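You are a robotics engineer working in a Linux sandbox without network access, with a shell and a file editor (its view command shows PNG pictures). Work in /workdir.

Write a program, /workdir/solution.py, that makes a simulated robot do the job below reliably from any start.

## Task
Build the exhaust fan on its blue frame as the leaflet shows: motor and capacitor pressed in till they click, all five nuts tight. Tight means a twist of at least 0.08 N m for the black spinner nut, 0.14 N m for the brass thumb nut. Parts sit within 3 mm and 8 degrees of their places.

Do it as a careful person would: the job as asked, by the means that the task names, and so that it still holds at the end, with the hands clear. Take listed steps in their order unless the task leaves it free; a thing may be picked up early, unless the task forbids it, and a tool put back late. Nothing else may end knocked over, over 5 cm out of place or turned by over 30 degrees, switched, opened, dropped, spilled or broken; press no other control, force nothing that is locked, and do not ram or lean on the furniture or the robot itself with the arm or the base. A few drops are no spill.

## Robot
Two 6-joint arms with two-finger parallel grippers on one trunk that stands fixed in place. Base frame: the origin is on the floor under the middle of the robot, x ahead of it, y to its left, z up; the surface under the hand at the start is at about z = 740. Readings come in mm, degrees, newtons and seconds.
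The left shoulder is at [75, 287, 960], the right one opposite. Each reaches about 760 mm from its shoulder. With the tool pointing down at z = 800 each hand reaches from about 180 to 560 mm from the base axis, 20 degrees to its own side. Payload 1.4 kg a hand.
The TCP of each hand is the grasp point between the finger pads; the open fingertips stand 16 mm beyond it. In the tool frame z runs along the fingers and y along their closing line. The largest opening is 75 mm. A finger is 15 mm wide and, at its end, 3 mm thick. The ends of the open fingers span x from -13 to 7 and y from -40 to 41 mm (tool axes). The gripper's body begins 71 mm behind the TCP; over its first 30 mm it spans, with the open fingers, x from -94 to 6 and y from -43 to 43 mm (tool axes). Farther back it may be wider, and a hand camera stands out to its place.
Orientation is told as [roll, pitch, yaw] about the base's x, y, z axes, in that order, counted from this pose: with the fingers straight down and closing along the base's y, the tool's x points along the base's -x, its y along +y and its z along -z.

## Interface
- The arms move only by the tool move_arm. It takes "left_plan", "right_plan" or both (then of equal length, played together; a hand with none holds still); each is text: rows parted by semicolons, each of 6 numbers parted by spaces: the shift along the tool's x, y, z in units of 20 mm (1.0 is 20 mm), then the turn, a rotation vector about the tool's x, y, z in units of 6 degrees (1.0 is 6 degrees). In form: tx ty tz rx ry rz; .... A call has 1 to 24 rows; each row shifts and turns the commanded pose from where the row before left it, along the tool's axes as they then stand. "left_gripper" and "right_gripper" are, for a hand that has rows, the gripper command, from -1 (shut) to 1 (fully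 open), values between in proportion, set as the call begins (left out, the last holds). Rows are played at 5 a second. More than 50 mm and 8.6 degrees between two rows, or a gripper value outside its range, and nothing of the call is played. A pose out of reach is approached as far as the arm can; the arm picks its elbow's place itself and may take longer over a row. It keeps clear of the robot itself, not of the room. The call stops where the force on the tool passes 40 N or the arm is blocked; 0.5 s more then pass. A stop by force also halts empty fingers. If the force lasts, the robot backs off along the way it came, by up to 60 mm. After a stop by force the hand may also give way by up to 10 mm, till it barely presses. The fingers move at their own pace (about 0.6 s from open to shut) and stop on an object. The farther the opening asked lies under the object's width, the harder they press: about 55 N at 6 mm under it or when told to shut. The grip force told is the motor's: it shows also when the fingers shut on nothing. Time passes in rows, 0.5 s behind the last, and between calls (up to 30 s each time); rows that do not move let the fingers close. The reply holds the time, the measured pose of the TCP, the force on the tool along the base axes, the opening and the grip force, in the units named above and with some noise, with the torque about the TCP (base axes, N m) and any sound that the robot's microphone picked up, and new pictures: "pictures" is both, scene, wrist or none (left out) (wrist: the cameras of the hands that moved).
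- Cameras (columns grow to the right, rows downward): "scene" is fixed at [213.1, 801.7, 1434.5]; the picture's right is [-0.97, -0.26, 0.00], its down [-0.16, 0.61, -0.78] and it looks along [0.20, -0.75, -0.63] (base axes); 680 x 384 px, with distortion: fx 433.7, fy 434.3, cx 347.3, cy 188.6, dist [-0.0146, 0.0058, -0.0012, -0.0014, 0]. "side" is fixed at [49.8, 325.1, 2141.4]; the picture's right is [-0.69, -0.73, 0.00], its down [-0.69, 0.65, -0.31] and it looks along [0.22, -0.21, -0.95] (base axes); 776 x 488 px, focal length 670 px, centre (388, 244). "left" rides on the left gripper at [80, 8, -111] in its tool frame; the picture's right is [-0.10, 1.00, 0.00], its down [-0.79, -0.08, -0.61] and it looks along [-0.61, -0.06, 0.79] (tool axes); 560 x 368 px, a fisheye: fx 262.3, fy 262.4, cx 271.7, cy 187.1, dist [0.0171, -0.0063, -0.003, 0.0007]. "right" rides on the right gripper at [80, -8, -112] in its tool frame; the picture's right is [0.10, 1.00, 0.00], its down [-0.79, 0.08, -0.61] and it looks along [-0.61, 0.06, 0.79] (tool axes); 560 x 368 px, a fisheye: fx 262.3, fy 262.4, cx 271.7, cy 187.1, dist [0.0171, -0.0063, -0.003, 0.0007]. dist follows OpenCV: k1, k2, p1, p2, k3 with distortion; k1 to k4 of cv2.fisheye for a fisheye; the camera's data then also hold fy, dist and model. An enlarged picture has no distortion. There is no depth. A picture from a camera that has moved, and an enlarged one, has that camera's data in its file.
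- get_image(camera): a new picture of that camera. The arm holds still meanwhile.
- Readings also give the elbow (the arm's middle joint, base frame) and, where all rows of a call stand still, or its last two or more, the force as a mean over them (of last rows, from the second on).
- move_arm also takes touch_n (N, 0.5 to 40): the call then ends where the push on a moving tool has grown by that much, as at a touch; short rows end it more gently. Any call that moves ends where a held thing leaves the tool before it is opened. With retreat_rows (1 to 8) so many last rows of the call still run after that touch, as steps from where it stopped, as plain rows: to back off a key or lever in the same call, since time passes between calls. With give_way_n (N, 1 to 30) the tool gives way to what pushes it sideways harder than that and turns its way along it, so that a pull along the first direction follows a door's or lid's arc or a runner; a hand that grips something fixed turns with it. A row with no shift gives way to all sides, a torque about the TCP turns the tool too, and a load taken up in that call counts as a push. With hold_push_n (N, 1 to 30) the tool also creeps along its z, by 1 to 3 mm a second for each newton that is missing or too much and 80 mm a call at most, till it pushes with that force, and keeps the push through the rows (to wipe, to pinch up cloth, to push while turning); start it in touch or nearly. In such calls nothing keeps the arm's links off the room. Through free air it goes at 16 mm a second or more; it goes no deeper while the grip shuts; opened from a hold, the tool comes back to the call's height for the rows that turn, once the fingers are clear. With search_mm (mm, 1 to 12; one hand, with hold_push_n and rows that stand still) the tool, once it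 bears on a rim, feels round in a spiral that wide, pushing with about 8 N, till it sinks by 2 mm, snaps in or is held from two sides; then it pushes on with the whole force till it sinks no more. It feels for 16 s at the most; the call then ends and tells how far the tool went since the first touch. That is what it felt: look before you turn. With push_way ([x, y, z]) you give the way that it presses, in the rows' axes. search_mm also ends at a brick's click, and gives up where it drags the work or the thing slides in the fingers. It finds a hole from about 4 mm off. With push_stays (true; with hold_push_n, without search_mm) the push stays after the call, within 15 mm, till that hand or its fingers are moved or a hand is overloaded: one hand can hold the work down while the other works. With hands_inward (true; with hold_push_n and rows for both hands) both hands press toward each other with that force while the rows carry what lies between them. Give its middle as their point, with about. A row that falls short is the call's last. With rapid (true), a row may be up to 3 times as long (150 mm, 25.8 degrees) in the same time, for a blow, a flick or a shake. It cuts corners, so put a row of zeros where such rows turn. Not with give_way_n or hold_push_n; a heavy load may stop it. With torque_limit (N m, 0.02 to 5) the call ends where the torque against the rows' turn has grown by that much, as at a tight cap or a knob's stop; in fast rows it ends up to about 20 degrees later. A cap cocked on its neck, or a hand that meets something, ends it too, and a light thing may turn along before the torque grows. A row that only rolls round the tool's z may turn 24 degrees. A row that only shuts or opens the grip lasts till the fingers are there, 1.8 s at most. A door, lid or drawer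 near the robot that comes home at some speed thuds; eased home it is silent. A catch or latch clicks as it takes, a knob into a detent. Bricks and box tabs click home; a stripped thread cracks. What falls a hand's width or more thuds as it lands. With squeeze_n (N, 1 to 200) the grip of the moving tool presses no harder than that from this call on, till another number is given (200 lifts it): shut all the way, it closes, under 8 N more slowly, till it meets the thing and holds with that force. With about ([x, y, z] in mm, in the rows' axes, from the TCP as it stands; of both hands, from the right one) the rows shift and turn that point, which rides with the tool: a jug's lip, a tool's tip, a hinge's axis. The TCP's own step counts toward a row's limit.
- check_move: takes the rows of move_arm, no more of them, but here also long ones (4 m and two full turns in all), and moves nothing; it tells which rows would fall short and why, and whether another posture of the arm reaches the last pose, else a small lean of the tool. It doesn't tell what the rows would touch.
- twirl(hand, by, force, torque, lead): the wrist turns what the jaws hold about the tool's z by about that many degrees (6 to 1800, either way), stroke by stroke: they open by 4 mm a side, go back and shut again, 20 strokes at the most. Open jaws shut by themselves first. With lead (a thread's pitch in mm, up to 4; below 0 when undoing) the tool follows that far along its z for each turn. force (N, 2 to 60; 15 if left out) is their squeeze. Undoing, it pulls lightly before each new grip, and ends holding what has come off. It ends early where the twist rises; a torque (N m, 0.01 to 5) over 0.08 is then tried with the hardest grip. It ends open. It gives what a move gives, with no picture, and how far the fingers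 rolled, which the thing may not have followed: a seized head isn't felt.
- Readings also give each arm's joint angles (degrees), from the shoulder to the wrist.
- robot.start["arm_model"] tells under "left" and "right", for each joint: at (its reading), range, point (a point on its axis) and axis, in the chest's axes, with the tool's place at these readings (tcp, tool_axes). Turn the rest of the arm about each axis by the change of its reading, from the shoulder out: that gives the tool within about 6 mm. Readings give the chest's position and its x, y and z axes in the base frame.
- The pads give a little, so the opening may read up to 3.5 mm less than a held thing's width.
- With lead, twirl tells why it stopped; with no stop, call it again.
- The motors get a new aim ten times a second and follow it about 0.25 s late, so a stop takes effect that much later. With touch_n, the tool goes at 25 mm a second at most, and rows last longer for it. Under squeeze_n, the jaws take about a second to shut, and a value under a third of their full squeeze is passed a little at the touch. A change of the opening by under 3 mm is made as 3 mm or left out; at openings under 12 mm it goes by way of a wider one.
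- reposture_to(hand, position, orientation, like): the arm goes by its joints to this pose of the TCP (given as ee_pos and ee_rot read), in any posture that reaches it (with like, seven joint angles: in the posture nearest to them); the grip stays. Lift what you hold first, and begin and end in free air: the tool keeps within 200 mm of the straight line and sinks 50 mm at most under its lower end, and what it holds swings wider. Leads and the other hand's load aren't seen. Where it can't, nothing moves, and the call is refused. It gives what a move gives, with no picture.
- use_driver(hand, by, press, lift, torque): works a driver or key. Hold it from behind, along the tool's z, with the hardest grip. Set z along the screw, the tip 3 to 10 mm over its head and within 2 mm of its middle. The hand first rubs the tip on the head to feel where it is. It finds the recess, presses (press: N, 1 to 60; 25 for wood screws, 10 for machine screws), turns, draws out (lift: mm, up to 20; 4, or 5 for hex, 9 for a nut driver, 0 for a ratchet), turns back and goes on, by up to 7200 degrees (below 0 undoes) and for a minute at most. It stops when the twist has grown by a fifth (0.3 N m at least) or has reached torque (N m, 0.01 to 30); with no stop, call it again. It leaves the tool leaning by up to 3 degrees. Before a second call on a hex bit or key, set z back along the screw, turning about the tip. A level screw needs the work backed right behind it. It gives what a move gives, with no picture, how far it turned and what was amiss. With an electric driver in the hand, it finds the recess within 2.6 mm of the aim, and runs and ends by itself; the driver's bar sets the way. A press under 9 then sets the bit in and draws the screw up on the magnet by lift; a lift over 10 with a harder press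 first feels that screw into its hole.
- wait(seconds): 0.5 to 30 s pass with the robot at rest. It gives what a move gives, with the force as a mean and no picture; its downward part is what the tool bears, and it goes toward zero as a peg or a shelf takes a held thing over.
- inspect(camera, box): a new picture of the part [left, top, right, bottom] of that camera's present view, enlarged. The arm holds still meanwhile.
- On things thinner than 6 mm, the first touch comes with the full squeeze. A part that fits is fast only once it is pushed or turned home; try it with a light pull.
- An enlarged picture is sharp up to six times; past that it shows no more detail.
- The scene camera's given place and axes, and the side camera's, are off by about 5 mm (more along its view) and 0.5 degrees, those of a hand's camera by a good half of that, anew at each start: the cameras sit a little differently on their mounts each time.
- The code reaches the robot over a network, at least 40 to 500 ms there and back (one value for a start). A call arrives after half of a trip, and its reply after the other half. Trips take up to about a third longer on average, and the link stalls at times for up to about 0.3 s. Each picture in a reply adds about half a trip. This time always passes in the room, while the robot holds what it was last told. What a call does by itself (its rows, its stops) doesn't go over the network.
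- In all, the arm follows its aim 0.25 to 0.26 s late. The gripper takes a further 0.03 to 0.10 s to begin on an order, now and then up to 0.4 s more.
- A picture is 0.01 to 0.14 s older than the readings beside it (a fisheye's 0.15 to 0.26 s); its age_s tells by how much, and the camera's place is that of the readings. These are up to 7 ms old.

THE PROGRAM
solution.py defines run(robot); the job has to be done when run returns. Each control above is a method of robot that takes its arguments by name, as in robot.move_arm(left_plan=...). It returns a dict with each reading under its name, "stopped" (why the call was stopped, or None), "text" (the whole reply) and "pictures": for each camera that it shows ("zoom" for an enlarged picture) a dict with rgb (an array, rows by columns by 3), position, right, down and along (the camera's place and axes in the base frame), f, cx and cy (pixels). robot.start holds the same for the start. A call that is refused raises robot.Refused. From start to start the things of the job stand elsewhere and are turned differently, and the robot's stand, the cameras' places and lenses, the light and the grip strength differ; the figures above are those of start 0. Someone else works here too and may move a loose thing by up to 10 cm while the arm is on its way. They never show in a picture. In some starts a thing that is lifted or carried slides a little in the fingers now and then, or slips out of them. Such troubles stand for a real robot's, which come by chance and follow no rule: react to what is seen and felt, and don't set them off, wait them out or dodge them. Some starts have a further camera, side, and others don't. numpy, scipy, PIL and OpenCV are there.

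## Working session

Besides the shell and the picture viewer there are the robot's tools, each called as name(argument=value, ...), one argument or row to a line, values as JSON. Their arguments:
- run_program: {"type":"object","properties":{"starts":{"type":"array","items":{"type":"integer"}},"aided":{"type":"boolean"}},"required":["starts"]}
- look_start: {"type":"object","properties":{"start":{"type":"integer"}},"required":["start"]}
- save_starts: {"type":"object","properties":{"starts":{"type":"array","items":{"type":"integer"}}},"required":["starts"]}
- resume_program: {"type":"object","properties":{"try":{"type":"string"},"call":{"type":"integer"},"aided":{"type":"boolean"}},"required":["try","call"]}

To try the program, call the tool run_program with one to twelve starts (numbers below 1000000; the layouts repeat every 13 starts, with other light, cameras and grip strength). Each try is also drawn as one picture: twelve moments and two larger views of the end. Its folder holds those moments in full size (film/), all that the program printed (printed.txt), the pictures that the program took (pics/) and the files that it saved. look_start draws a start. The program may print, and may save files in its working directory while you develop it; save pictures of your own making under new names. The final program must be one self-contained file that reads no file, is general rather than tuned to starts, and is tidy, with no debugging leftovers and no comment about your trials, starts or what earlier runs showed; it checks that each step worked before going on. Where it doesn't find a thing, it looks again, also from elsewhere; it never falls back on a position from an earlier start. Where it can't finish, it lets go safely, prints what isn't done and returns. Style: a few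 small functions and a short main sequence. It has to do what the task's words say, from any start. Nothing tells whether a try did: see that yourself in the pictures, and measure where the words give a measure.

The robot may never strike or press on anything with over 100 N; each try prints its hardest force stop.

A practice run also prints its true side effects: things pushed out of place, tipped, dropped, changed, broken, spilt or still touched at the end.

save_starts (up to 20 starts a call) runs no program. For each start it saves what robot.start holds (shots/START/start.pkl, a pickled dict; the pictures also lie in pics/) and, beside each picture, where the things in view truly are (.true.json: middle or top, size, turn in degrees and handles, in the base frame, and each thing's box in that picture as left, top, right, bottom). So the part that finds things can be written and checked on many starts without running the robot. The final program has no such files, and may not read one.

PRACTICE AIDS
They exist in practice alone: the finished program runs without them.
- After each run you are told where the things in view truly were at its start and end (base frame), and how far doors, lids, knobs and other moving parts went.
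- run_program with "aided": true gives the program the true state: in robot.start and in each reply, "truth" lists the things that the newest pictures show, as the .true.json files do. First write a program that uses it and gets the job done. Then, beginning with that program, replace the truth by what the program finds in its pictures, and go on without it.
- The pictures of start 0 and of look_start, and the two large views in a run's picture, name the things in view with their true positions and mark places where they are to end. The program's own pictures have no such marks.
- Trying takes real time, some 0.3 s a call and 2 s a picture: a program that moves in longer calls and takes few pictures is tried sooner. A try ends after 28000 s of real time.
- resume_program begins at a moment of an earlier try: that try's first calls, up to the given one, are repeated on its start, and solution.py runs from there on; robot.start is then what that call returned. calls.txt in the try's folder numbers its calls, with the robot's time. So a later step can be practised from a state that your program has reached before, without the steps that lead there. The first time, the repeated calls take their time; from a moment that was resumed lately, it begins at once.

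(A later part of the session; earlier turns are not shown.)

```bash
cd /workdir && cat src/40_vision.py src/45_recognise.py
```

```text
# ---------------------------------------------------------------- fitting shapes to pictures

LIGHT_AND_HUES = np.array([[0.3, 0.55, 0.15], [1.2, -1.2, 0], [0.6, 0.6, -1.2]], np.float32)


def camera_pose(picture):
    u, _, v = np.linalg.svd(np.array([picture["right"], picture["down"], picture["along"]]).T)
    return pose(picture["position"], u @ v)


def sample(image, pixels):
    pixels = np.asarray(pixels, np.float32)
    grid = pixels.reshape(len(pixels), -1, 2)
    values = cv2.remap(image, grid[..., 0], grid[..., 1], cv2.INTER_LINEAR, borderMode=cv2.BORDER_REPLICATE)
    return values.reshape(pixels.shape[:-1] + image.shape[2:])


class View:
    """A picture, the pose of its camera and the (shape, pose) pairs that block the sight."""

    def __init__(self, picture, camera, blockers=()):
        self.rgb, self.camera, self.blockers = picture["rgb"], camera, list(blockers)
        self.focal = np.array([picture["f"], picture.get("fy", picture["f"])])
        self.centre = np.array([picture["cx"], picture["cy"]])
        self.fisheye = picture["dist"] if picture.get("model") == "fisheye" else None
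        self.size = np.array(self.rgb.shape[1::-1])
        self.tones = cv2.GaussianBlur(self.rgb.astype(np.float32) @ LIGHT_AND_HUES.T, (0, 0), 1.0)

    @cached_property
    def colours(self):
        return colour_masks(self.rgb)

    @property
    def eye(self):
        return self.camera[:3, 3]

    def bent(self, angle):
        return angle * (1 + sum(k * angle ** (2 * i + 2) for i, k in enumerate(self.fisheye)))

    def pixels(self, points):
        p = carry(inverse(self.camera), np.atleast_2d(points))
        if self.fisheye is None:
            return self.centre + self.focal * p[:, :2] / np.maximum(p[:, 2:], 1)
        radius = np.hypot(p[:, :1], p[:, 1:2]) + 1e-9
        return self.centre + self.focal * p[:, :2] / radius * self.bent(np.arctan2(radius, p[:, 2:]))

    def shows(self, points, border=4):
        pixels = self.pixels(points)
        return ((pixels > border) & (pixels < self.size - 1 - border)).all(1)

    def scale(self, point):
        """Pixels to the mm at a point."""
        return self.focal[0] / norm(point - self.eye)

    def blocked(self, points, margin=0.8):
        hidden = np.zeros(len(points), bool)
        for shape, place in self.blockers:
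            back = inverse(place)
            hidden |= shape.hides(carry(back, points), carry(back, self.eye), margin)
        return hidden

    def edges_of(self, shape, place):
        """The shape's edge samples that are in sight, in its own axes."""
        eye = carry(inverse(place), self.eye)
        edges = shape.edges(eye)
        edges = edges[self.shows(carry(place, edges[:, :3]))]
        edges = edges[~shape.hides(edges[:, :3], eye, -0.08)]
        return edges[~self.blocked(carry(place, edges[:, :3]))]

    def across(self, edges):
        """Where edge samples fall in the picture, and the directions across them."""
        pixels = self.pixels(edges[:, :3])
        along = self.pixels(edges[:, :3] + 0.1 * edges[:, 3:]) - pixels
        return pixels, along[:, ::-1] * [1, -1] / (norm(along, 1)[:, None] + 1e-9)

    def nearest_steps(self, pixels, normals, spread):
        """For each pixel: how far along its normal the likeliest step in tone lies, and how clear it is."""
        steps = np.arange(-int(2 * spread) - 3, int(2 * spread) + 4)
        tones = np.mean([sample(self.tones, (pixels + side * normals[:, ::-1] * [1, -1])[:, None]
                                + steps[:, None] * normals[:, None]) for side in (-1.5, 0, 1.5)], 0)
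        slope = norm(tones[:, 2:] - tones[:, :-2], 2)
        before, here, after = slope[:, :-2], slope[:, 1:-1], slope[:, 2:]
        contrast = here / (tones[:, 2:-2, 0] + 25) * (here >= before) * (here > after)
        best = (np.minimum(contrast, 0.25) * np.exp(-0.5 * (steps[2:-2] / spread) ** 2)).argmax(1)
        at = np.arange(len(best)), best
        fraction = 0.5 * (before[at] - after[at]) / (before[at] - 2 * here[at] + after[at] - 1e-6)
        return steps[2:-2][best] + np.clip(fraction, -0.5, 0.5), np.clip((contrast[at] - 0.03) / 0.1, 0, 1)


def edge_errors(view, edges, place, spread):
    """Misses in pixels, their weights, and how they change with the pose."""
    edges = carry_edges(place, edges)
    pixels, normals = view.across(edges)
    misses, weights = view.nearest_steps(pixels, normals, spread)
    slopes = np.array([((view.pixels(edges[:, :3] + 0.05 * axis) - pixels) * normals).sum(1) / 0.05
                       for axis in np.eye(3)]).T
    return misses, weights, np.c_[slopes, np.radians(np.cross(edges[:, :3] - place[:3, 3], slopes))]


def fit(shape, guess, views, doubt, spread=8.0, start=None, axes=np.eye(3)):
    """Draws the shape's edges onto those in the views. doubt: how far the guess may be off along and about the axes.
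    Gives the pose and the share of the edges in sight that were met."""
    place = guess if start is None else start
    ways = np.kron(np.eye(2), axes) / doubt
    stiffness = ways @ ways.T
    schedule = [max(2.0, spread * 0.7 ** k) for k in range(int(np.log(spread / 2) / 0.36) + 4)]
    for step, width in enumerate(schedule):
        if step % 3 == 0:
            seen = [(view, view.edges_of(shape, place)) for view in views]
            seen = [(view, edges) for view, edges in seen if len(edges) > 8]
            if not seen:
                return guess, 0.0
        misses, clear, slopes = map(np.concatenate, zip(*(edge_errors(*pair, place, width) for pair in seen)))
        change, back = np.zeros(6), change_to(guess, place)
        for soft in width / np.array([1, 2, 3, 3]):
            weights = clear / (1 + ((misses - slopes @ change) / soft) ** 2) ** 2 * 16 / len(misses) / soft ** 2
            change = np.linalg.solve(slopes.T @ (slopes * weights[:, None]) + stiffness,
                                     slopes.T @ (weights * misses) + stiffness @ back)
        place = moved(place, change)
    return place, float(np.mean(clear * (abs(misses - slopes @ change) < 1.2)))


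def fit_well(shape, guess, view, doubt, spread, axes=np.eye(3)):
    """Like fit, but tries again from nearer, farther and beside, in case edges were taken for their neighbours."""
    best = fit(shape, guess, [view], doubt, spread, axes=axes)
    ray = carry(best[0], shape.middle) - view.eye
    for change in [-0.035 * ray, 0.035 * ray, *(1.2 * view.camera[:3, :2].T), *(-1.2 * view.camera[:3, :2].T)]:
        if 0.15 < best[1] < 0.75:
            other = fit(shape, guess, [view], doubt, 7, moved(best[0], np.r_[change, 0, 0, 0]), axes)
            best = max(best, other, key=lambda result: result[1])
    return best


def slide(shape, guesses, view, reach, cover=0.08, ways=np.eye(3)[:2]):
    """Slides each guess along the two ways, by up to reach mm, to where it meets the most edges and, with the weight
    cover, the least wood; best first."""
    scale = view.scale(carry(guesses[0], shape.middle))
    step = max(2.0, reach * scale / 14)
    tones = cv2.GaussianBlur(view.tones, (0, 0), step * 0.6)
    slopes = [cv2.Sobel(tones, -1, *order) * step / 8 / (tones[..., :1] + 25) for order in ((1, 0), (0, 1))]
    covered = cv2.GaussianBlur(np.float32(~view.colours["wood"]), (0, 0), step * 0.6)
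    ticks = np.arange(-int(reach * scale / step), int(reach * scale / step) + 1) * step
    shifts = np.array([s for s in itertools.product(ticks, ticks) if np.hypot(*s) <= reach * scale])
    results = []
    for guess in guesses:
        edges = view.edges_of(shape, guess)
        if len(edges) < 12:
            continue
        pixels, normals = view.across(carry_edges(guess, edges[::1 + len(edges) // 160]))
        dx, dy = (sample(slope, pixels + shifts[:, None]) for slope in slopes)
        across = norm(dx * normals[:, :1] + dy * normals[:, 1:], 2)
        along = norm(dx * normals[:, 1:] - dy * normals[:, :1], 2)
        scores = np.minimum(np.maximum(across - 1.5 * along, 0), 0.12).mean(1)
        body = view.pixels(carry(guess, shape.points[::1 + len(shape.points) // 120]))
        scores += cover * sample(covered, body + shifts[:, None]).mean(1)
        middle = carry(guess, shape.middle)
        per_mm = (view.pixels(middle + ways) - view.pixels(middle)).T
        results.append((scores.max(), moved(guess, np.linalg.solve(per_mm, shifts[scores.argmax()]) @ ways)))
    return [place for _, place in sorted(results, key=lambda result: -result[0])]


def ground_points(view, pixels, height):
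    """Where the rays through the pixels meet a level plane."""
    flat = (np.atleast_2d(pixels) - view.centre) / view.focal
    if view.fisheye is None:
        rays = np.c_[flat, np.ones(len(flat))]
    else:
        radius = norm(flat, 1)[:, None] + 1e-9
        angles = np.linspace(0, 1.5, 200)
        angle = np.interp(radius, view.bent(angles), angles)
        rays = np.c_[flat / radius * np.sin(angle), np.cos(angle)]
    rays = rays @ view.camera[:3, :3].T
    return view.eye + rays * ((height - view.eye[2]) / np.minimum(rays[:, 2], -1e-3))[:, None]


def colour_masks(rgb):
    """Which pixels have each of the parts' colours."""
    rgb = cv2.GaussianBlur(rgb.astype(np.float32), (0, 0), 0.7) + 4
    red, blue = np.log(rgb[..., 0] / rgb[..., 1]), np.log(rgb[..., 2] / rgb[..., 1])
    light = rgb.mean(2)
    hue, depth = np.degrees(np.arctan2(-blue, red)), np.hypot(red, blue)
    wood = (hue > 32) & (hue < 72) & (depth > 0.25) & (depth < 0.68)
    light = light / (np.median(light[wood]) if wood.mean() > 0.05 else 95)
    plain = (red - blue < 0.3) & (abs(red) < 0.18) & (abs(blue) < 0.2)
    return {"blue": (blue > 0.17) & (red < -0.15), "red": (depth > 0.55) & (abs(hue) < 28),
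            "orange": (depth > 0.65) & (hue > 32) & (hue < 58), "yellow": (depth > 0.7) & (hue > 62) & (hue < 105),
            "white": plain & (light > 1.2), "grey": plain & (light > 0.45), "black": (red - blue < 0.4) & (light < 0.8),
            "wood": wood}


def blobs(mask):
    """The pixels of each patch, the largest first."""
    count, labels, stats, _ = cv2.connectedComponentsWithStats(mask.astype(np.uint8))
    order = [k for k in 1 + np.argsort(-stats[1:, cv2.CC_STAT_AREA]) if stats[k, cv2.CC_STAT_AREA] >= 6]
    return [np.argwhere(labels == k)[:, ::-1].astype(float) for k in order[:60]]


# ---------------------------------------------------------------- recognising parts

KEY_POINTS = np.array(list(itertools.product((-5.9, -3, 3, 5.9), (-27, -32, -34.9), (5, 12, 19, 22.1))))


def in_sight(view, shape, place, points):
    """Which of a shape's own points the view shows."""
    outer = carry(place, points)
    return ~shape.hides(points, carry(inverse(place), view.eye), -0.08) & view.shows(outer) & ~view.blocked(outer)


def has_colour(view, colour, points):
    columns, rows = view.pixels(points).round().astype(int).T
    return view.colours[colour][rows, columns] if len(points) else np.zeros(0, bool)


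def colour_share(view, kind, place):
    points = carry(place, kind.paint[in_sight(view, kind.shape, place, kind.paint)])
    return np.mean(np.r_[has_colour(view, kind.colour, points), 0.7])


def key_turned_right(view, place):
    """The motor spun about its shaft so that its key, screws and label lie on those in the view."""
    marks, blur = np.vstack(MOTOR.shape.marks), max(2, 0.6 * view.scale(place[:3, 3]))

    def score(guess):
        edges = carry_edges(guess, marks[in_sight(view, MOTOR.shape, guess, marks[:, :3])])
        misses, clear = view.nearest_steps(*view.across(edges), blur) if len(edges) else (0, 0)
        orange = has_colour(view, "orange", carry(guess, KEY_POINTS[in_sight(view, MOTOR.shape, guess, KEY_POINTS)]))
        sunk = max(0, place[2, 3] - 27 - carry(guess, KEY_POINTS)[:, 2].min())
        return np.sum(clear * np.exp(-0.5 * (misses / blur) ** 2) - 0.35) + 2 * np.sum(orange - 0.5) - 3 * sunk
    return max((place @ spun(spin) for spin in range(0, 360, 3)), key=score)


def label_evidence(view, place):
    """Above zero if the capacitor's label, with its print and its two rims, is at the end where the pose has it."""
    heights = np.arange(3, 37.01, 0.25)
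    toward = bearing(carry(inverse(place), view.eye))
    angles = np.radians(toward + np.arange(-60, 61, 4))
    points = carry(place, [(10.1 * np.cos(a), 10.1 * np.sin(a), z) for z in heights for a in angles])
    light = sample(view.tones, view.pixels(points).reshape(len(heights), -1, 2))[..., 0]
    light[(view.blocked(points, 1.5) | ~view.shows(points)).reshape(light.shape)] = np.nan
    light = np.ma.masked_invalid(light)
    printed = (light < 0.55 * np.ma.median(light)).filled(False).sum(1)
    bend = abs(np.ma.median((2 * light[3:-3] - light[:-6] - light[6:]) / np.ma.median(light), 1)).filled(0)

    def marks(z):
        rims = sum(bend[abs(z[3:-3] - rim) < 0.8].max() for rim in (17.85, 33.85))
        return min(printed[z > 23].sum() / 40, 3) + 30 * rims
    return marks(heights) - marks(40 - heights)


def turned_over(kind, place):
    return place @ pose(2 * kind.shape.middle[2] * UP, turn(x=180))


def resting_poses(kind, view, pixel, floor):
    """The ways in which a part could rest on a floor so that its colour shows at the pixel."""
    for tilt in kind.tilts:
        level = tilt in (0, 180)
        step = 12 if kind.shape.reach < 30 else 6
        for yaw in range(0, 360, step) if not level else range(0, 90, step) if kind.symmetry == 90 else [0]:
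            place = pose(rotation=turn(z=yaw) @ turn(y=tilt))
            heights = carry(place, kind.shape.points)[:, 2]
            anchor = carry(place, 76 * UP if kind is SPACER and level else kind.paint.mean(0))
            place[:3, 3] = ground_points(view, pixel, floor + anchor[2] - heights.min())[0] - anchor
            yield place


def fit_resting(shape, guess, view, spread, thorough=False):
    tilt = angle_between(guess[:3, 2], UP)
    rolling, tipping = (0.7, 0.7) if tilt < 3 or tilt > 177 else (8, 1.5) if abs(tilt - 90) < 5 else (8, 8)
    doubt, axes = [10, 10, 2.5, rolling, tipping, 8], turn(z=bearing(guess[:3, 2]))
    return fit_well(shape, guess, view, doubt, spread, axes) if thorough else fit(shape, guess, [view], doubt, spread, axes=axes)


def examine(kind, view, guesses, reach):
    """The pose near one of the guesses that fits the view best, and a mark from 0 to 1."""
    shape, best = MOTOR_BODY if kind is MOTOR else kind.shape, (None, 0.0)
    for tilt in {round(angle_between(guess[:3, 2], UP)) for guess in guesses}:
        alike = [guess for guess in guesses if round(angle_between(guess[:3, 2], UP)) == tilt]
        starts = slide(shape, alike, view, reach)[:4] + alike * (len(alike) == 1)
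        rough = [fit_resting(shape, start, view, max(12, 3 * view.scale(start[:3, 3]))) for start in starts]
        for place, _ in sorted(rough, key=lambda result: -result[1])[:2]:
            place, share = fit_resting(shape, place, view, 5, True)
            if kind is MOTOR:
                place, share = fit_resting(kind.shape, key_turned_right(view, place), view, 6, True)
                share *= 1 if view.shows(carry(place, [90 * UP]))[0] else 0.7
            if kind is CAPACITOR and share > 0.3 and label_evidence(view, place) < 0:
                place, share = fit_resting(shape, turned_over(kind, place), view, 4)
            mark = share * min(1, 0.6 + colour_share(view, kind, place) * 0.8) * (0.9 if tilt > 170 else 1)
            if mark > best[1]:
                best = place, mark
    return best
```

```bash
cd /workdir && cat src/50_hand.py src/60_travel.py src/70_calibrate.py src/75_bench.py
```

```text
# ---------------------------------------------------------------- moving a hand

FULLY_OPEN = 74.9
GEAR_PLAY = np.array([0.15, 0, 0, 0.1, 0.1, 0.08])  # how far each link can trail its motor


def row_text(before, after):
    step = inverse(before) @ after
    return " ".join("%.5f" % value for value in np.r_[step[:3, 3] / 20, turn_of(step) / 6])


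def nearest_on(path, reading):
    """Where along its path a stopped arm now aims."""
    between = [moved(a, change_to(b, a) * share) for a, b in zip(path, path[1:]) for share in np.linspace(0, 1, 25)]
    return min(between, key=lambda aim: norm(change_to(aim, reading)))


class Hand:
    """One arm. Its poses are true ones: the readings corrected by the errors found in calibration."""

    def __init__(self, robot, side):
        self.robot, self.side, self.reply = robot, side, robot.start
        self.errors = np.zeros(12)  # six joint offsets, a shift of the shoulder, a turn of the camera
        self.aim, self.angles = self.reading, joints_for(side, self.reading)
        self.mount = inverse(self.reading) @ camera_pose(robot.start["pictures"][side])
        self.lens = robot.start["pictures"][side]
        self.load, self.at_rest = None, True

    @property
    def reading(self):
        roll, pitch, yaw = self.reply[self.side + "_ee_rot"]
        return pose(self.reply[self.side + "_ee_pos"], turn(z=yaw) @ turn(y=pitch) @ turn(x=roll) @ FINGERS_DOWN)

    @property
    def opening(self):
        return self.reply[self.side + "_width"]

    @property
    def force(self):
        return np.array(self.reply[self.side + "_ft_force"])

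    @property
    def tool(self):
        return self.corrected(self.angles)

    @property
    def goal(self):
        return self.corrected(joints_for(self.side, self.aim))

    def corrected(self, angles):
        return pose(self.errors[6:9]) @ forward(self.side, angles + self.errors[:6])

    def joints(self, tool):
        return joints_for(self.side, pose(-self.errors[6:9]) @ tool) - self.errors[:6]

    def slack(self, tool):
        """How many degrees the joint nearest to its limit has left at a pose."""
        joints = self.joints(tool)
        return np.minimum(joints - JOINT_LOW, JOINT_HIGH - joints).min(-1)

    def camera_at(self, tool):
        return tool @ pose(rotation=turn(*self.errors[9:])) @ self.mount

    def call(self, control, **arguments):
        self.reply, self.at_rest = getattr(self.robot, control)(**arguments), control == "wait"
        motors = joints_for(self.side, self.reading)
        self.angles = np.clip(self.angles, motors - GEAR_PLAY, motors + GEAR_PLAY)
        return self.reply

    def rest(self):
        if not self.at_rest:
            self.call("wait", seconds=0.5)

    def play(self, path, opening=None, **options):
        """Plays joint angles as rows. Gives the reason if the arm was stopped."""
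        if opening is not None:
            options[self.side + "_gripper"] = float(np.clip(2 * opening / FULLY_OPEN - 1, -1, 1))
        aims = [forward(self.side, np.clip(joints, JOINT_LOW, JOINT_HIGH)) for joints in path]
        for first in range(0, len(aims), 24):
            part = [self.aim] + aims[first:first + 24]
            options[self.side + "_plan"] = ";".join(map(row_text, part, part[1:]))
            stopped = self.call("move_arm", **options)["stopped"]
            self.aim = part[-1]
            if stopped:
                self.aim = self.reading if "measured" in stopped else nearest_on(part, self.reading)
                return stopped
        return None

    def straight(self, start, end, step):
        change = change_to(end, start)
        count = int(max(norm(change[:3]) / step, norm(change[3:]) / min(7.5, step))) + 1
        return [self.joints(moved(start, change * (k + 1) / count)) for k in range(count)]

    def swung(self, start, end, step=40):
        first, last = self.joints(start), self.joints(end)
        for count in itertools.count(1 + int(abs(last - first).max() / 8)):
            path = np.linspace(first, last, count + 1)
            tools = [forward(self.side, joints) for joints in path]
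            changes = np.array(list(map(change_to, tools, tools[1:])))
            if norm(changes[:, :3], 1).max() < step and norm(changes[:, 3:], 1).max() < 8:
                return list(path[1:])

    def shift(self, change, step=12, **options):
        return self.play(self.straight(self.goal, moved(self.goal, change), step), **options)

    def move(self, tool, step=12, **options):
        """Goes straight by what is missing to the pose."""
        return self.shift(change_to(tool, self.tool), step, **options)

    def stay(self, rows=1, **options):
        return self.play([self.joints(self.goal)] * rows, **options)

    def nudge(self, change):
        self.shift(change)
        if norm(change_to(self.aim, self.reading)[:3]) > 18:
            raise Trouble("something is in the way of the %s hand" % self.side)

    def settle(self, tool, within, tries=4):
        gain, before = 0.9, np.zeros(6)
        for _ in range(tries):
            change = change_to(tool, self.tool)
            if norm(change[:3]) < within and norm(change[3:]) < within + 0.3:
                break
            gain *= 0.6 if change[:3] @ before[:3] < 0 else 1
            self.nudge(change * [1, 1, 1, 0.6, 0.6, 0.6] * gain)
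            before = change

    def sink_to(self, tool, within, way=UP, tries=10):
        """Comes down to the pose in ever shorter steps: joints that keep sliding one way stick less."""
        for _ in range(tries):
            change = change_to(tool, self.tool)
            height = -change[:3] @ way
            aside = change[:3] + height * way
            if norm(aside) < within and abs(height) < 1.5:
                break
            self.nudge(np.r_[0.6 * aside - 0.55 * height * way, 0.5 * change[3:]])

    def view_blockers(self):
        return hand_shapes(self.tool, self.opening) + ([(self.load.shape, self.tool @ self.load.held)] if self.load else [])

    def view(self, picture):
        return View(picture, self.camera_at(self.tool), self.view_blockers())

    def zoom(self, points):
        """An enlarged picture that holds the points."""
        self.rest()
        lens = View(self.lens, self.camera_at(self.tool))
        pixels = lens.pixels(points)
        low, high = pixels.min(0), pixels.max(0)
        size = np.clip((high - low).max(), 80, lens.size[1])
        corner = np.clip((low + high - size) / 2, 0, lens.size - size)
        reply = self.robot.inspect(camera=self.side, box=[int(v) for v in np.r_[corner, corner + size]])
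        return self.view(reply["pictures"]["zoom"])

    def wide_view(self):
        self.rest()
        return self.view(self.robot.get_image(camera=self.side)["pictures"][self.side])


# ---------------------------------------------------------------- getting about

CLEAR_HEIGHT = TABLE + 145


def within_reach(hand, tool):
    inward = unit((SHOULDER[hand.side] - tool[:3, 3]) * [1, 1, 0])
    for _ in range(40):
        if hand.joints(tool)[2] > JOINT_LOW[2] + 3:
            break
        tool = moved(tool, 4 * inward)
    return tool


def hover(hand, tool):
    """The pose lifted till the hand and its load pass over everything."""
    points = hand_corners(tool, FULLY_OPEN)
    if hand.load:
        points = np.vstack([points, carry(tool @ hand.load.held, hand.load.shape.points)])
    return within_reach(hand, raised(tool, max(0, CLEAR_HEIGHT - points[:, 2].min())))


def travel(hand, tool, **options):
    """Goes up, across above everything, and down to the pose."""
    drift = change_to(hand.aim, hand.reading)
    if norm(drift[:3]) > 12 or norm(drift[3:]) > 4:
        hand.aim = hand.reading
    start, end = hover(hand, hand.goal), hover(hand, tool)
    across = [hover(hand, hand.corrected(joints)) for joints in hand.swung(start, end, 34)]
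    path = hand.straight(hand.goal, start, 25)
    for before, after in zip([start] + across, across):
        path += hand.swung(before, after, 48)
    if norm(change_to(tool, end)) > 1:
        path += path[-1:] + hand.straight(end, tool, 25)
    stopped = hand.play(path, **options)
    if stopped:
        raise Trouble("the %s arm was stopped on its way: %s" % (hand.side, stopped))


def park(hand):
    outward = 1 if hand.side == "left" else -1
    aside = pose(SHOULDER[hand.side] + [190, 130 * outward, 30], tool_axes(35 * outward))
    if norm(change_to(aside, hand.goal)) > 20:
        travel(hand, aside)


def look_pose(hand, point, distance, twist=0.0, slant=0.0):
    """A pose in free air from which the camera sees the point just beyond the fingertips, as steeply as it can."""
    toward = bearing(point - SHOULDER[hand.side])
    for further, lean, share in itertools.product((0, 50, 100, 200), np.arange(slant - 10, 56, 5), (1, 0.5, 0)):
        axes = tool_axes(toward, lean) @ turn(z=twist * share)
        target = hand.mount[:3, 3] * [1, 0, 1] + (distance + further) * turn(y=-17)[:, 2]
        tool = pose(point - axes @ target, axes)
        if hand.slack(tool) > 6 and hand_corners(tool, FULLY_OPEN)[:, 2].min() > CLEAR_HEIGHT - 1:
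            return tool
    raise Trouble("the %s camera has no view of %s" % (hand.side, point.round()))


def look(hand, point, distance, twist=0.0, slant=0.0):
    travel(hand, look_pose(hand, np.asarray(point, float), distance, twist, slant))


# ---------------------------------------------------------------- calibration

CALIBRATION_LOOKS = [(300, 0, 0), (280, 55, 10), (380, 0, 25), (290, -55, 10), (270, 0, 35), (400, -25, 0)]
ERROR_SIZES = np.array([1, 1, 1.5, 5, 2, 3, 2, 2, 2, 0.4, 0.4, 0.4])


def find_mount(hand):
    """Finds where the camera sits on the hand, from the outline of the fingers."""
    tool = hand.tool
    view = hand.zoom(carry(tool, [(7, -hand.opening / 2 - 14, -20), (7, hand.opening / 2 + 14, -20), (0, 0, 30)]))
    view.camera, view.blockers = hand.mount, []
    outline = finger_outline(hand.opening)
    doubt = [6, 6, 6, 0.02, 0.02, 0.02]
    guesses = [pose(unit(hand.mount[:3, 3]) * depth) for depth in (-8, -4, 0, 4, 8)]
    fingers, share = max((fit(outline, pose(), [view], doubt, 8, start) for start in slide(outline, guesses, view, 14, 0)),
                         key=lambda result: result[1])
    if share > 0.6:
        hand.mount = inverse(fingers) @ hand.mount
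    return share > 0.6


def sight_frame(hand, near, yaws, reach):
    """Fits the frame in an enlarged picture while the arm's errors are still unknown."""
    view = hand.zoom(near + [(x, y, 40) for x in (-85 - reach, 85 + reach) for y in (-85 - reach, 85 + reach)])
    starts = slide(FRAME.shape, [pose(near, turn(z=yaw)) for yaw in yaws], view, reach + 15)[:6]
    doubt = [40, 40, 40, 8, 8, 10]
    rough = max((fit(FRAME.shape, start, [view], doubt, 16) for start in starts), key=lambda result: result[1])[0]
    place, share = max((fit(FRAME.shape, rough @ spun(90 * k), [view], doubt, 8) for k in range(4)),
                       key=lambda result: result[1])
    return (place, inverse(view.camera) @ place) if share > 0.6 else (None, None)


def blue_spot(hand):
    """The middle of the largest blue patch on the table that the camera shows."""
    view = hand.wide_view()
    for pixels in blobs(colour_masks(view.rgb)["blue"]):
        points = ground_points(view, pixels, TABLE + 5)
        middle = (np.percentile(points, 3, 0) + np.percentile(points, 97, 0)) / 2
        if 200 < middle[0] < 800 and abs(middle[1]) < 450 and 70 < np.ptp(points[:, :2], axis=0).min() < 320:
            return middle - 5 * UP
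    return None


def solve_errors(hands, sightings, frame):
    """The arms' errors that make all sightings agree on one frame lying flat. Gives it, and each sighting's miss."""
    def misses(values):
        for k, hand in enumerate(hands):
            hand.errors = values[12 * k:12 * k + 12]
        flat = pose((*values[24:26], TABLE), turn(z=values[26]))
        changes = [change_to(hand.camera_at(hand.corrected(angles)) @ seen, flat) for hand, angles, seen in sightings]
        return flat, np.array(changes) / [1, 1, 1, 0.25, 0.25, 0.25]

    start = np.r_[hands[0].errors, hands[1].errors, frame[:2, 3], bearing(frame[:, 0])]
    best = least_squares(lambda v: np.r_[misses(v)[1].ravel(), v[:24] / np.tile(ERROR_SIZES, 2)], start,
                         loss="soft_l1", f_scale=2).x
    flat, left_over = misses(best)
    return flat, norm(left_over, 1)


def calibrate(hands):
    """Looks at the frame from several sides with each hand, to learn the errors of its joints and camera."""
    sightings, frame = [], None
    for hand, other in (hands, hands[::-1]):
        park(other)
        spots = [(480, 80, TABLE), (420, -120, TABLE), (400, 250, TABLE)] if frame is None else [frame[:3, 3]] * 3
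        mounted, own = False, []
        for attempt in range(14):
            distance, twist, slant = CALIBRATION_LOOKS[attempt % len(CALIBRATION_LOOKS)]
            look(hand, frame[:3, 3] if own else spots[attempt % 3], distance + (0 if own else 70), twist, slant)
            mounted = mounted or find_mount(hand)
            place, seen = sight_frame(hand, frame[:3, 3], [bearing(frame[:, 0])], 15) if own else (None, None)
            if place is None:
                spot = blue_spot(hand)
                place, seen = (None, None) if spot is None else sight_frame(hand, spot, range(0, 90, 6), 25)
            if place is None or not mounted:
                continue
            own.append((hand, hand.angles, seen))
            frame, misses = solve_errors(hands, sightings + own, place)
            if misses.max() > 8:  # the frame has been moved: only the newest sighting still holds
                sightings, own = [], own[-1:]
                frame, _ = solve_errors(hands, own, place)
            if len(own) == len(CALIBRATION_LOOKS):
                break
        if len(own) < 3:
            raise Trouble("the frame was not found")
        sightings += own
    return frame


# ---------------------------------------------------------------- what stands on the table

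CELL, CORNER, CELLS = 2.0, np.array([0.0, -700.0]), (450, 700)
MARGINS = (1, 3, 5, 10)  # in cells


def cells_of(points):
    cells = np.clip(((points[..., :2] - CORNER) / CELL).round().astype(int), 0, np.array(CELLS) - 1)
    return cells[..., 0], cells[..., 1]


def disc(radius):
    return cv2.getStructuringElement(cv2.MORPH_ELLIPSE, (2 * int(radius) + 1,) * 2)


GROUND = np.stack([*(np.indices(CELLS) * CELL + CORNER[:, None, None]), np.full(CELLS, TABLE)], -1)


class Bench:
    """The hands, the frame, the board and the parts, as last seen."""

    def __init__(self, hands, frame):
        self.hands, self.frame, self.board, self.parts = hands, Part(FRAME, frame), None, []
        self.bare = np.zeros(CELLS, bool)  # where the table's top has been seen

    @property
    def things(self):
        return [self.frame] + self.parts + ([self.board] if self.board else [])

    @property
    def built(self):
        return [part for part in self.parts if part.seat is not None]

    def loose(self, kind):
        return [part for part in self.parts if part.kind is kind and part.seat is None]

    def put(self, thing, place):
        thing.place = place
        for part in self.built if thing is self.frame else []:
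            part.place = place @ part.seat

    def heights(self, *without):
        """A map of how high the things stand."""
        heights = np.where(norm(GROUND[..., :2], 2) < 120, TABLE + 500, TABLE).astype(np.float32)
        for thing in self.things:
            if thing not in without and thing.held is None:
                points = carry(thing.place, thing.shape.fine_points).astype(np.float32)
                np.maximum.at(heights, cells_of(points), points[:, 2])
        return heights

    def reliefs(self, *without):
        """The map of heights, with the things grown by each of the margins."""
        heights = self.heights(*without)
        return [cv2.dilate(heights, disc(margin)) for margin in MARGINS]

    def floor(self, point):
        on_board = self.board and BOARD.shape.distance(carry(inverse(self.board.place), [[*point[:2], TABLE + 4]]))[0] < 0
        return TABLE + (8 if on_board else 0)

    def blockers(self, *without):
        return [(thing.shape, thing.place) for thing in self.things
                if thing not in without and thing.held is None and thing.kind is not BOARD]

    def room(self, *without):
        """A map of how far it is to the nearest thing, step or edge."""
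        heights = self.heights(*without)
        known = self.bare | (heights > TABLE)
        free = [known & (abs(heights - level) < 1) for level in (TABLE, TABLE + 8)]
        return sum(cv2.distanceTransform(area.astype(np.uint8), cv2.DIST_L2, 5) for area in free) * CELL
```

```bash
cd /workdir && cat src/78_plan.py src/82_handle.py src/86_install.py
```

```text
# ---------------------------------------------------------------- choosing grips and routes

FINGERTIP = 16.3
SPINS = np.arange(0, 360, 10)
NEVER = 1e6


@dataclass
class Grips:
    """Ways to hold a kind of part: one row for each style, one column for each spin about the part's axis."""
    tools: np.ndarray  # the tool's poses in the part's axes
    widths: np.ndarray
    leans: np.ndarray  # of the fingers from the part's axis
    costs: np.ndarray


@dataclass
class Plan:
    hand: Hand
    part: Part
    grip: np.ndarray  # the tool's pose in the part's axes
    width: float
    goal: np.ndarray  # where the part is to go
    final: bool

    @property
    def opening(self):
        return opening_for(self.part.kind, self.width)


def opening_for(kind, width):
    return min(FULLY_OPEN, width + 2 * kind.room)


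@cache
def finger_points(opening):
    tip, root = (Shape(Block(piece)) for piece in (FINGER_TIP, FINGER_ROOT))
    points = np.vstack([tip.points, root.points[::3]]) + [0, opening / 2, 0]
    return np.vstack([points, points * [1, -1, 1]])


BODY_POINTS = np.vstack([point for shape in (PALM, CAMERA) for point in (shape.skin(19), shape.points[::40])])


def spread(tools, points):
    """The points of a hand at each of a stack of tool poses."""
    return points @ tools[:, :3, :3].transpose(0, 2, 1) + tools[:, None, :3, 3]


@cache
def grips_for(kind):
    def pinch(z, overreach, axes):
        return pose((0, kind.pinch_aside, z), axes) @ pose((0, 0, overreach - FINGERTIP))

    most = 150 if len(kind.tilts) > 1 else 50
    styles = [(pinch(z, overreach, tool_axes(0, lean)), kind.width, lean, rank + abs(lean) / 25)
              for rank, (z, overreach) in enumerate(kind.pinches) for lean in range(-most, most + 1, 5)]
    length = 2 * kind.shape.middle[2]
    if 90 in kind.tilts and length < 60:
        styles += [(pinch(length / 2, 5, turn(x=way) @ FINGERS_DOWN), length, 90, 6) for way in (90, -90)]
    tools = np.array([[spun(spin) @ style[0] for spin in SPINS] for style in styles])
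    widths, leans, costs = (np.array(column, float) for column in list(zip(*styles))[1:])
    costs = np.repeat(costs[:, None], len(SPINS), 1)
    period = kind.symmetry // 10 or 1
    for row, width in enumerate(widths):
        fingers = finger_points(opening_for(kind, width))
        gaps = [kind.shape.distance(spread(tools[row, :period], points).reshape(-1, 3)).reshape(period, -1).min(1)
                for points in (fingers[fingers[:, 2] > -5], fingers[fingers[:, 2] <= -5], BODY_POINTS)]
        clear = (gaps[0] > 1) & (gaps[1] > 3) & (gaps[2] > 9)
        costs[row] += np.tile(np.where(clear, 0, NEVER), len(SPINS) // period)
    if kind.pinch_aside:
        costs[:, SPINS % 90 != 0] = NEVER
    return Grips(tools, widths, leans, costs)


def grip_costs(hand, kind, place, reliefs, rise=40):
    """What each grip costs for a part at a place, when the hand comes down from the given rise."""
    grips = grips_for(kind)
    tools = place @ grips.tools
    rows, columns = np.nonzero((grips.costs < NEVER) & (tools[..., 2, 2] < -0.52) & (abs(tools[..., 2, 1]) < 0.66))
    tools = tools[rows, columns]
    slack = np.minimum(hand.slack(tools), hand.slack(pose(rise * UP) @ tools))
    costs = np.full(grips.costs.shape, NEVER)
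    for width in set(grips.widths):
        chosen = (slack > 4) & (grips.widths[rows] == width)
        fingers, body = (spread(tools[chosen], points) for points in (finger_points(opening_for(kind, width)), BODY_POINTS))
        at_fingers, at_body = cells_of(fingers), cells_of(body)
        tight = [(fingers[..., 2] - relief[at_fingers]).min(1) < 1.4 for relief in reliefs]
        tight += [(body[..., 2] - relief[at_body]).min(1) < gap for relief, gap in zip(reliefs[2:], (3, 12))]
        costs[rows[chosen], columns[chosen]] = np.dot([NEVER, 6, 2, 0.7, NEVER, 3], tight) + np.maximum(
            30 - slack[chosen], 0) ** 2 / 100
    return costs + grips.costs + 8 * abs((place @ grips.tools)[..., 2, 1])


def lying(place):
    """The rotation of a part laid down with its top toward x."""
    over = place[:3, :3] if abs(place[2, 2]) < 0.7 else turn(y=90)
    return turn(z=-bearing(over[:, 2])) @ over


def resting(kind, spot, rotation):
    return pose(spot - UP * (kind.shape.points @ rotation[2]).min(), rotation) @ pose(-kind.shape.middle * [0, 0, rotation[2, 2] < 0.7])


def free_spots(bench, part, keep_clear):
    """Some places, well apart, where the part could be set down."""
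    room = np.where(keep_clear(GROUND), 0, bench.room(part))
    room = np.minimum(room - part.shape.reach, cv2.distanceTransform((room > 0).astype(np.uint8), cv2.DIST_L2, 5) * CELL
                      - part.shape.reach)
    room[(abs(GROUND[..., 1]) > 330) | (GROUND[..., 0] > 600)] = 0
    spots = []
    for x, y in itertools.product((280, 400, 500), (-240, -120, 0, 120, 240)):
        scores = np.minimum(room, 35) - 0.2 * norm(GROUND[..., :2] - (x, y), 2) - NEVER * (room < 8)
        spot = GROUND.reshape(-1, 3)[scores.argmax()].copy()
        if scores.max() > -NEVER / 2 and all(norm(spot[:2] - other[:2]) > 60 for other in spots):
            spots.append(np.r_[spot[:2], bench.floor(spot)])
    return spots


def cheapest(starts, ends, symmetry):
    """The best grip for going from one table of costs to another: its cost, hand, style, spin and further spin."""
    shifts = range(0, len(SPINS), symmetry // 10 or 1)
    total = starts + np.min([np.roll(ends, -shift, -1) for shift in shifts], 0)
    hand, style, spin = np.unravel_index(total.argmin(), total.shape)
    shift = min(shifts, key=lambda shift: ends[hand, style, (spin + shift) % len(SPINS)])
    return total.min(), hand, style, spin, shift


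def plan_move(bench, part, goals, symmetry, rise=40, straight=False, keep_clear=lambda points: points[..., 0] < 0):
    """The first move of the best route that takes the part to one of the goals, by way of free spots if need be.
    With straight, it has to arrive with the fingers along its axis."""
    kind, reliefs, grips = part.kind, bench.reliefs(part), grips_for(part.kind)

    def costs_at(place, rise=40):
        return np.array([grip_costs(hand, kind, place, reliefs, rise) for hand in bench.hands])

    def options(start, targets):
        for place, ends, freedom, rest in targets:
            cost, *choice = cheapest(start, ends, freedom)
            yield cost + rest, place, rest == 0, choice

    def best(start, targets):
        return min(options(start, targets), key=lambda option: option[0])

    penalty = NEVER * (grips.leans != 0)[:, None] if straight else 0
    targets = [(goal, costs_at(goal, rise) + penalty, symmetry, 0) for goal in goals]
    here = costs_at(part.place)
    if best(here, targets)[0] > 12:
        spots = free_spots(bench, part, keep_clear)
        stages = [[resting(kind, spot, np.eye(3)) for spot in spots]]
        if part.tilt > 20:
            stages.append([resting(kind, spot, turn(z=yaw) @ lying(part.place)) for spot in spots for yaw in range(0, 360, 30)])
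        for stage, freedom in zip(stages, (0, kind.symmetry)):
            tables = [(place, costs_at(place)) for place in stage]
            onward = [(place, table, freedom, 8 + best(table, targets)[0]) for place, table in tables]
            targets += sorted(onward, key=lambda target: target[3])[:16]
    cost, place, final, (hand, style, spin, shift) = best(here, targets)
    if cost >= NEVER:
        raise Trouble("no grip takes the %s to its place" % kind.name)
    return Plan(bench.hands[hand], part, grips.tools[style, spin], grips.widths[style], place @ spun(SPINS[shift]), final)


# ---------------------------------------------------------------- picking up and setting down

def around(points, reach):
    return np.vstack([points + reach * way for way in np.r_[np.eye(3), -np.eye(3)]])


def picture_of(bench, hand, points, *without):
    view = hand.zoom(points)
    view.blockers += bench.blockers(*without)
    return view


def sight(bench, hand, thing, reach):
    """Looks at a thing from where the hand is, and notes its pose. Tells if it is there."""
    view = picture_of(bench, hand, around(thing.points[::5], reach), thing)
    guess = raised(thing.place, bench.floor(thing.middle) - thing.points[:, 2].min())
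    place, mark = examine(thing.kind, view, [guess], reach)
    if mark > 0.35:
        bench.put(thing, place)
    return mark > 0.35


def sight_load(hand, view):
    """Notes how the held part sits between the fingers; it may have slid or swung. Tells how well it showed."""
    part, tool = hand.load, hand.tool
    view = copy(view)
    view.blockers = hand_shapes(tool, hand.opening)
    doubt, axes = [2, 1, 2, 1.5, 3, 1.5], tool[:3, :3]
    place, share = fit_well(part.shape, tool @ part.held, view, doubt, 14, axes)
    if share < 0.55:
        ray = unit(hand.mount[:3, 3] * [-1, 0, -1])
        guesses = [tool @ pose(depth * ray, turn(y=swing)) @ part.held
                   for depth in range(-8, 21, 4) for swing in range(-36, 37, 6)]
        for guess in slide(part.shape, guesses, view, 18, ways=view.camera[:3, :2].T)[:5]:
            other, other_share = fit_well(part.shape, guess, view, doubt, 9, axes)
            if other_share > share + 0.05 and abs(change_to(other, place)[:3] @ axes[:, 1]) < 4:
                place, share = other, other_share
    if share > 0.35:
        part.held = inverse(tool) @ place
    return share


def load_points(hand):
    return around(carry(hand.tool @ hand.load.held, hand.load.shape.points[::5]), 10)


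def way_out(tool):
    """The direction that is as nearly upward as the fingers can go without moving sideways."""
    return unit(UP - tool[2, 1] * tool[:3, 1])


def backed_off(tool, distance):
    return moved(tool, distance * way_out(tool))


def standing_off(bench, hand, tool, opening):
    """The pose backed off so far that the fingers meet nothing when the arm arrives a little wide of it."""
    relief = bench.reliefs()[2]
    for distance in range(40, 140, 5):
        fingers = carry(backed_off(tool, distance), finger_points(opening))
        if (fingers[:, 2] - relief[cells_of(fingers)]).min() > 14:
            break
    return within_reach(hand, backed_off(tool, distance))


def pick(bench, plan):
    """Takes the part. Tells if it did: one that lies otherwise than planned needs a new plan."""
    hand, part, planned = plan.hand, plan.part, plan.part.place
    above = standing_off(bench, hand, planned @ plan.grip, plan.opening)
    travel(hand, above, opening=plan.opening)
    for within, reach in ((3, 14), (1.5, 5)):
        hand.settle(above, within)
        if not sight(bench, hand, part, reach):
            raise Trouble("the %s is not where it was" % part.kind.name)
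        above = backed_off(part.place @ plan.grip, 17)
        if abs(change_to(part.place, planned)).max() > 12 or hand.slack(above) < 3:
            return False
    hand.sink_to(part.place @ plan.grip, 1.2, way_out(above), 6)
    part.held = inverse(hand.tool) @ part.place
    part.held[1, 3] = inverse(plan.grip)[1, 3]
    hand.stay(opening=0)
    hand.load = part
    hand.shift(40 * UP, 10)
    if not -4.5 < hand.opening - plan.width < 2:
        raise Trouble("the fingers missed the %s" % part.kind.name)
    return True


def let_go(bench, hand, opening):
    part, hand.load = hand.load, None
    bench.put(part, hand.tool @ part.held)
    part.held = None
    hand.stay(opening=opening)


def set_down(bench, plan):
    hand, part = plan.hand, plan.part
    travel(hand, raised(plan.goal, 35) @ inverse(part.held))
    sight_load(hand, hand.zoom(load_points(hand)))
    hand.sink_to(raised(plan.goal, 5) @ inverse(part.held), 2, tries=5)
    hand.shift(-14 * UP, 3, touch_n=5)
    let_go(bench, hand, plan.opening)
    bench.put(part, plan.goal)
    hand.move(standing_off(bench, hand, hand.tool, plan.opening), 10)
    if not sight(bench, hand, part, 10):
        raise Trouble("the %s did not stay where it was put" % part.kind.name)


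def fetch(bench, part, goals, symmetry, **wishes):
    """Gets the part into a hand that can take it to one of the goals, setting it down on the way if need be."""
    for _ in range(7):
        plan = plan_move(bench, part, goals, symmetry, **wishes)
        for other in bench.hands:
            if other is not plan.hand:
                park(other)
        if pick(bench, plan):
            if plan.final:
                return plan
            set_down(bench, plan)
    raise Trouble("the %s could not be brought into reach" % part.kind.name)


# ---------------------------------------------------------------- bringing the frame within reach

def stud_points(frame):
    return carry(frame, [(*stud, 0) for stud in STUDS])


def covers(frame, points, margin):
    return abs(carry(inverse(frame), points)[..., :2]).max(-1) < 80 + margin


def choose_site(bench):
    """A place for the frame at which a hand can stand upright over every stud, with little in the way."""
    light = [part for part in bench.parts if part.kind not in (DUCT, GUARD, SPACER)]
    room = bench.room(bench.frame, *light) * (bench.heights(bench.frame, *light) == TABLE)
    plate = np.array(list(itertools.product(np.linspace(-80, 80, 17), np.linspace(-80, 80, 17), [0])))
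    outlines = [part.points[::10] for part in light]

    def cost(site):
        far = {side: norm((stud_points(site) - SHOULDER[side])[:, :2], 1) for side in SHOULDER}
        strain = {side: np.maximum(far[side] - 400, 0) ** 2 / 1000 + NEVER * (far[side] > 450) for side in far}
        gap = room[cells_of(carry(site, plate))].min()
        if gap < 8:
            return NEVER
        return (np.minimum(strain["right"], strain["left"] + 2).sum() + max(far["right"].mean() - 450, 0) / 10
                + max(far["left"].mean() - 450, 0) / 10 + max(25 - gap, 0) / 4 + max(300 - site[0, 3], 0) / 20
                + sum(2 * covers(site, outline, 12).any() for outline in outlines))

    sites = [pose((x, y, TABLE), turn(z=yaw)) for x in range(260, 421, 10) for y in range(-200, 201, 10)
             for yaw in range(0, 90, 15)]
    site = min(sites, key=cost)
    if cost(site) >= NEVER:
        raise Trouble("there is no room to work on the frame")
    return site


def bring_frame(bench):
    site = choose_site(bench)

    def in_the_way(points):
        return covers(site, points, 25) | covers(bench.frame.place, points, 10)

    for part in bench.parts:
        if covers(site, part.points, 12).any():
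            rotation = np.eye(3) if part.tilt < 20 else part.place[:3, :3]
            spots = [resting(part.kind, spot, rotation) for spot in free_spots(bench, part, in_the_way)]
            set_down(bench, fetch(bench, part, spots, 0, keep_clear=in_the_way))
    set_down(bench, fetch(bench, bench.frame, [site], 90))


# ---------------------------------------------------------------- building parts in

@dataclass
class Step:
    kind: Kind
    seat: np.ndarray  # the part's pose in the frame's axes
    entry: float  # how far above its seat the part meets the rim or the tip that guides it
    guides: list  # where that happens, in the frame's axes
    press: float = 0  # N, to make it click
    twist: float = 0  # N m, to make it tight


def on_shaft(kind, z, **rest):
    return Step(kind, pose(z * UP), SHAFT_TOP - z, [(0, 0, SHAFT_TOP)], **rest)


def on_studs(kind, z, studs, face=0.0, **rest):
    return Step(kind, pose((*np.mean(studs, 0), z)), STUD_TOP - z - face, [(*stud, STUD_TOP) for stud in studs], **rest)


STEPS = [Step(MOTOR, pose(5 * UP), 15.5, [(0, 0, 20)], press=30),
         Step(CAPACITOR, pose((*SMALL_CUP, 5)), 13.5, [(*SMALL_CUP, 18)], press=30),
         on_shaft(COLLAR, 44), on_shaft(ROTOR, 56), on_shaft(SPINNER, 86, twist=0.08),
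         *(on_studs(SPACER, 5, [stud]) for stud in STUDS),
         on_studs(DUCT, 51, STUDS, face=30), on_studs(GUARD, 84, STUDS),
         *(on_studs(NUT, 87, [stud], twist=0.14) for stud in STUDS)]


def over_seat(bench, hand, seat, height):
    """The tool pose that has the held part so high above its seat."""
    return bench.frame.place @ raised(seat, height) @ inverse(hand.load.held)


def height_over(bench, hand, seat):
    return (inverse(bench.frame.place @ seat) @ hand.tool @ hand.load.held)[2, 3]


def sight_work(bench, hand, step):
    """Looks at the held part and its place together, and notes the poses of both."""
    frame = bench.frame
    whole = picture_of(bench, hand, frame.points[::5], frame)
    close = picture_of(bench, hand, np.vstack([load_points(hand), around(carry(frame.place, step.guides), 6)]), frame)
    share = sight_load(hand, close)
    for view in (whole, close):
        view.blockers = hand.view_blockers() + bench.blockers(frame)
    place, frame_share = fit(FRAME.shape, frame.place, [whole, close], [3, 3, 2, 0.5, 0.5, 2], 12)
    bench.put(frame, place)
    return share, frame_share, whole, close
```

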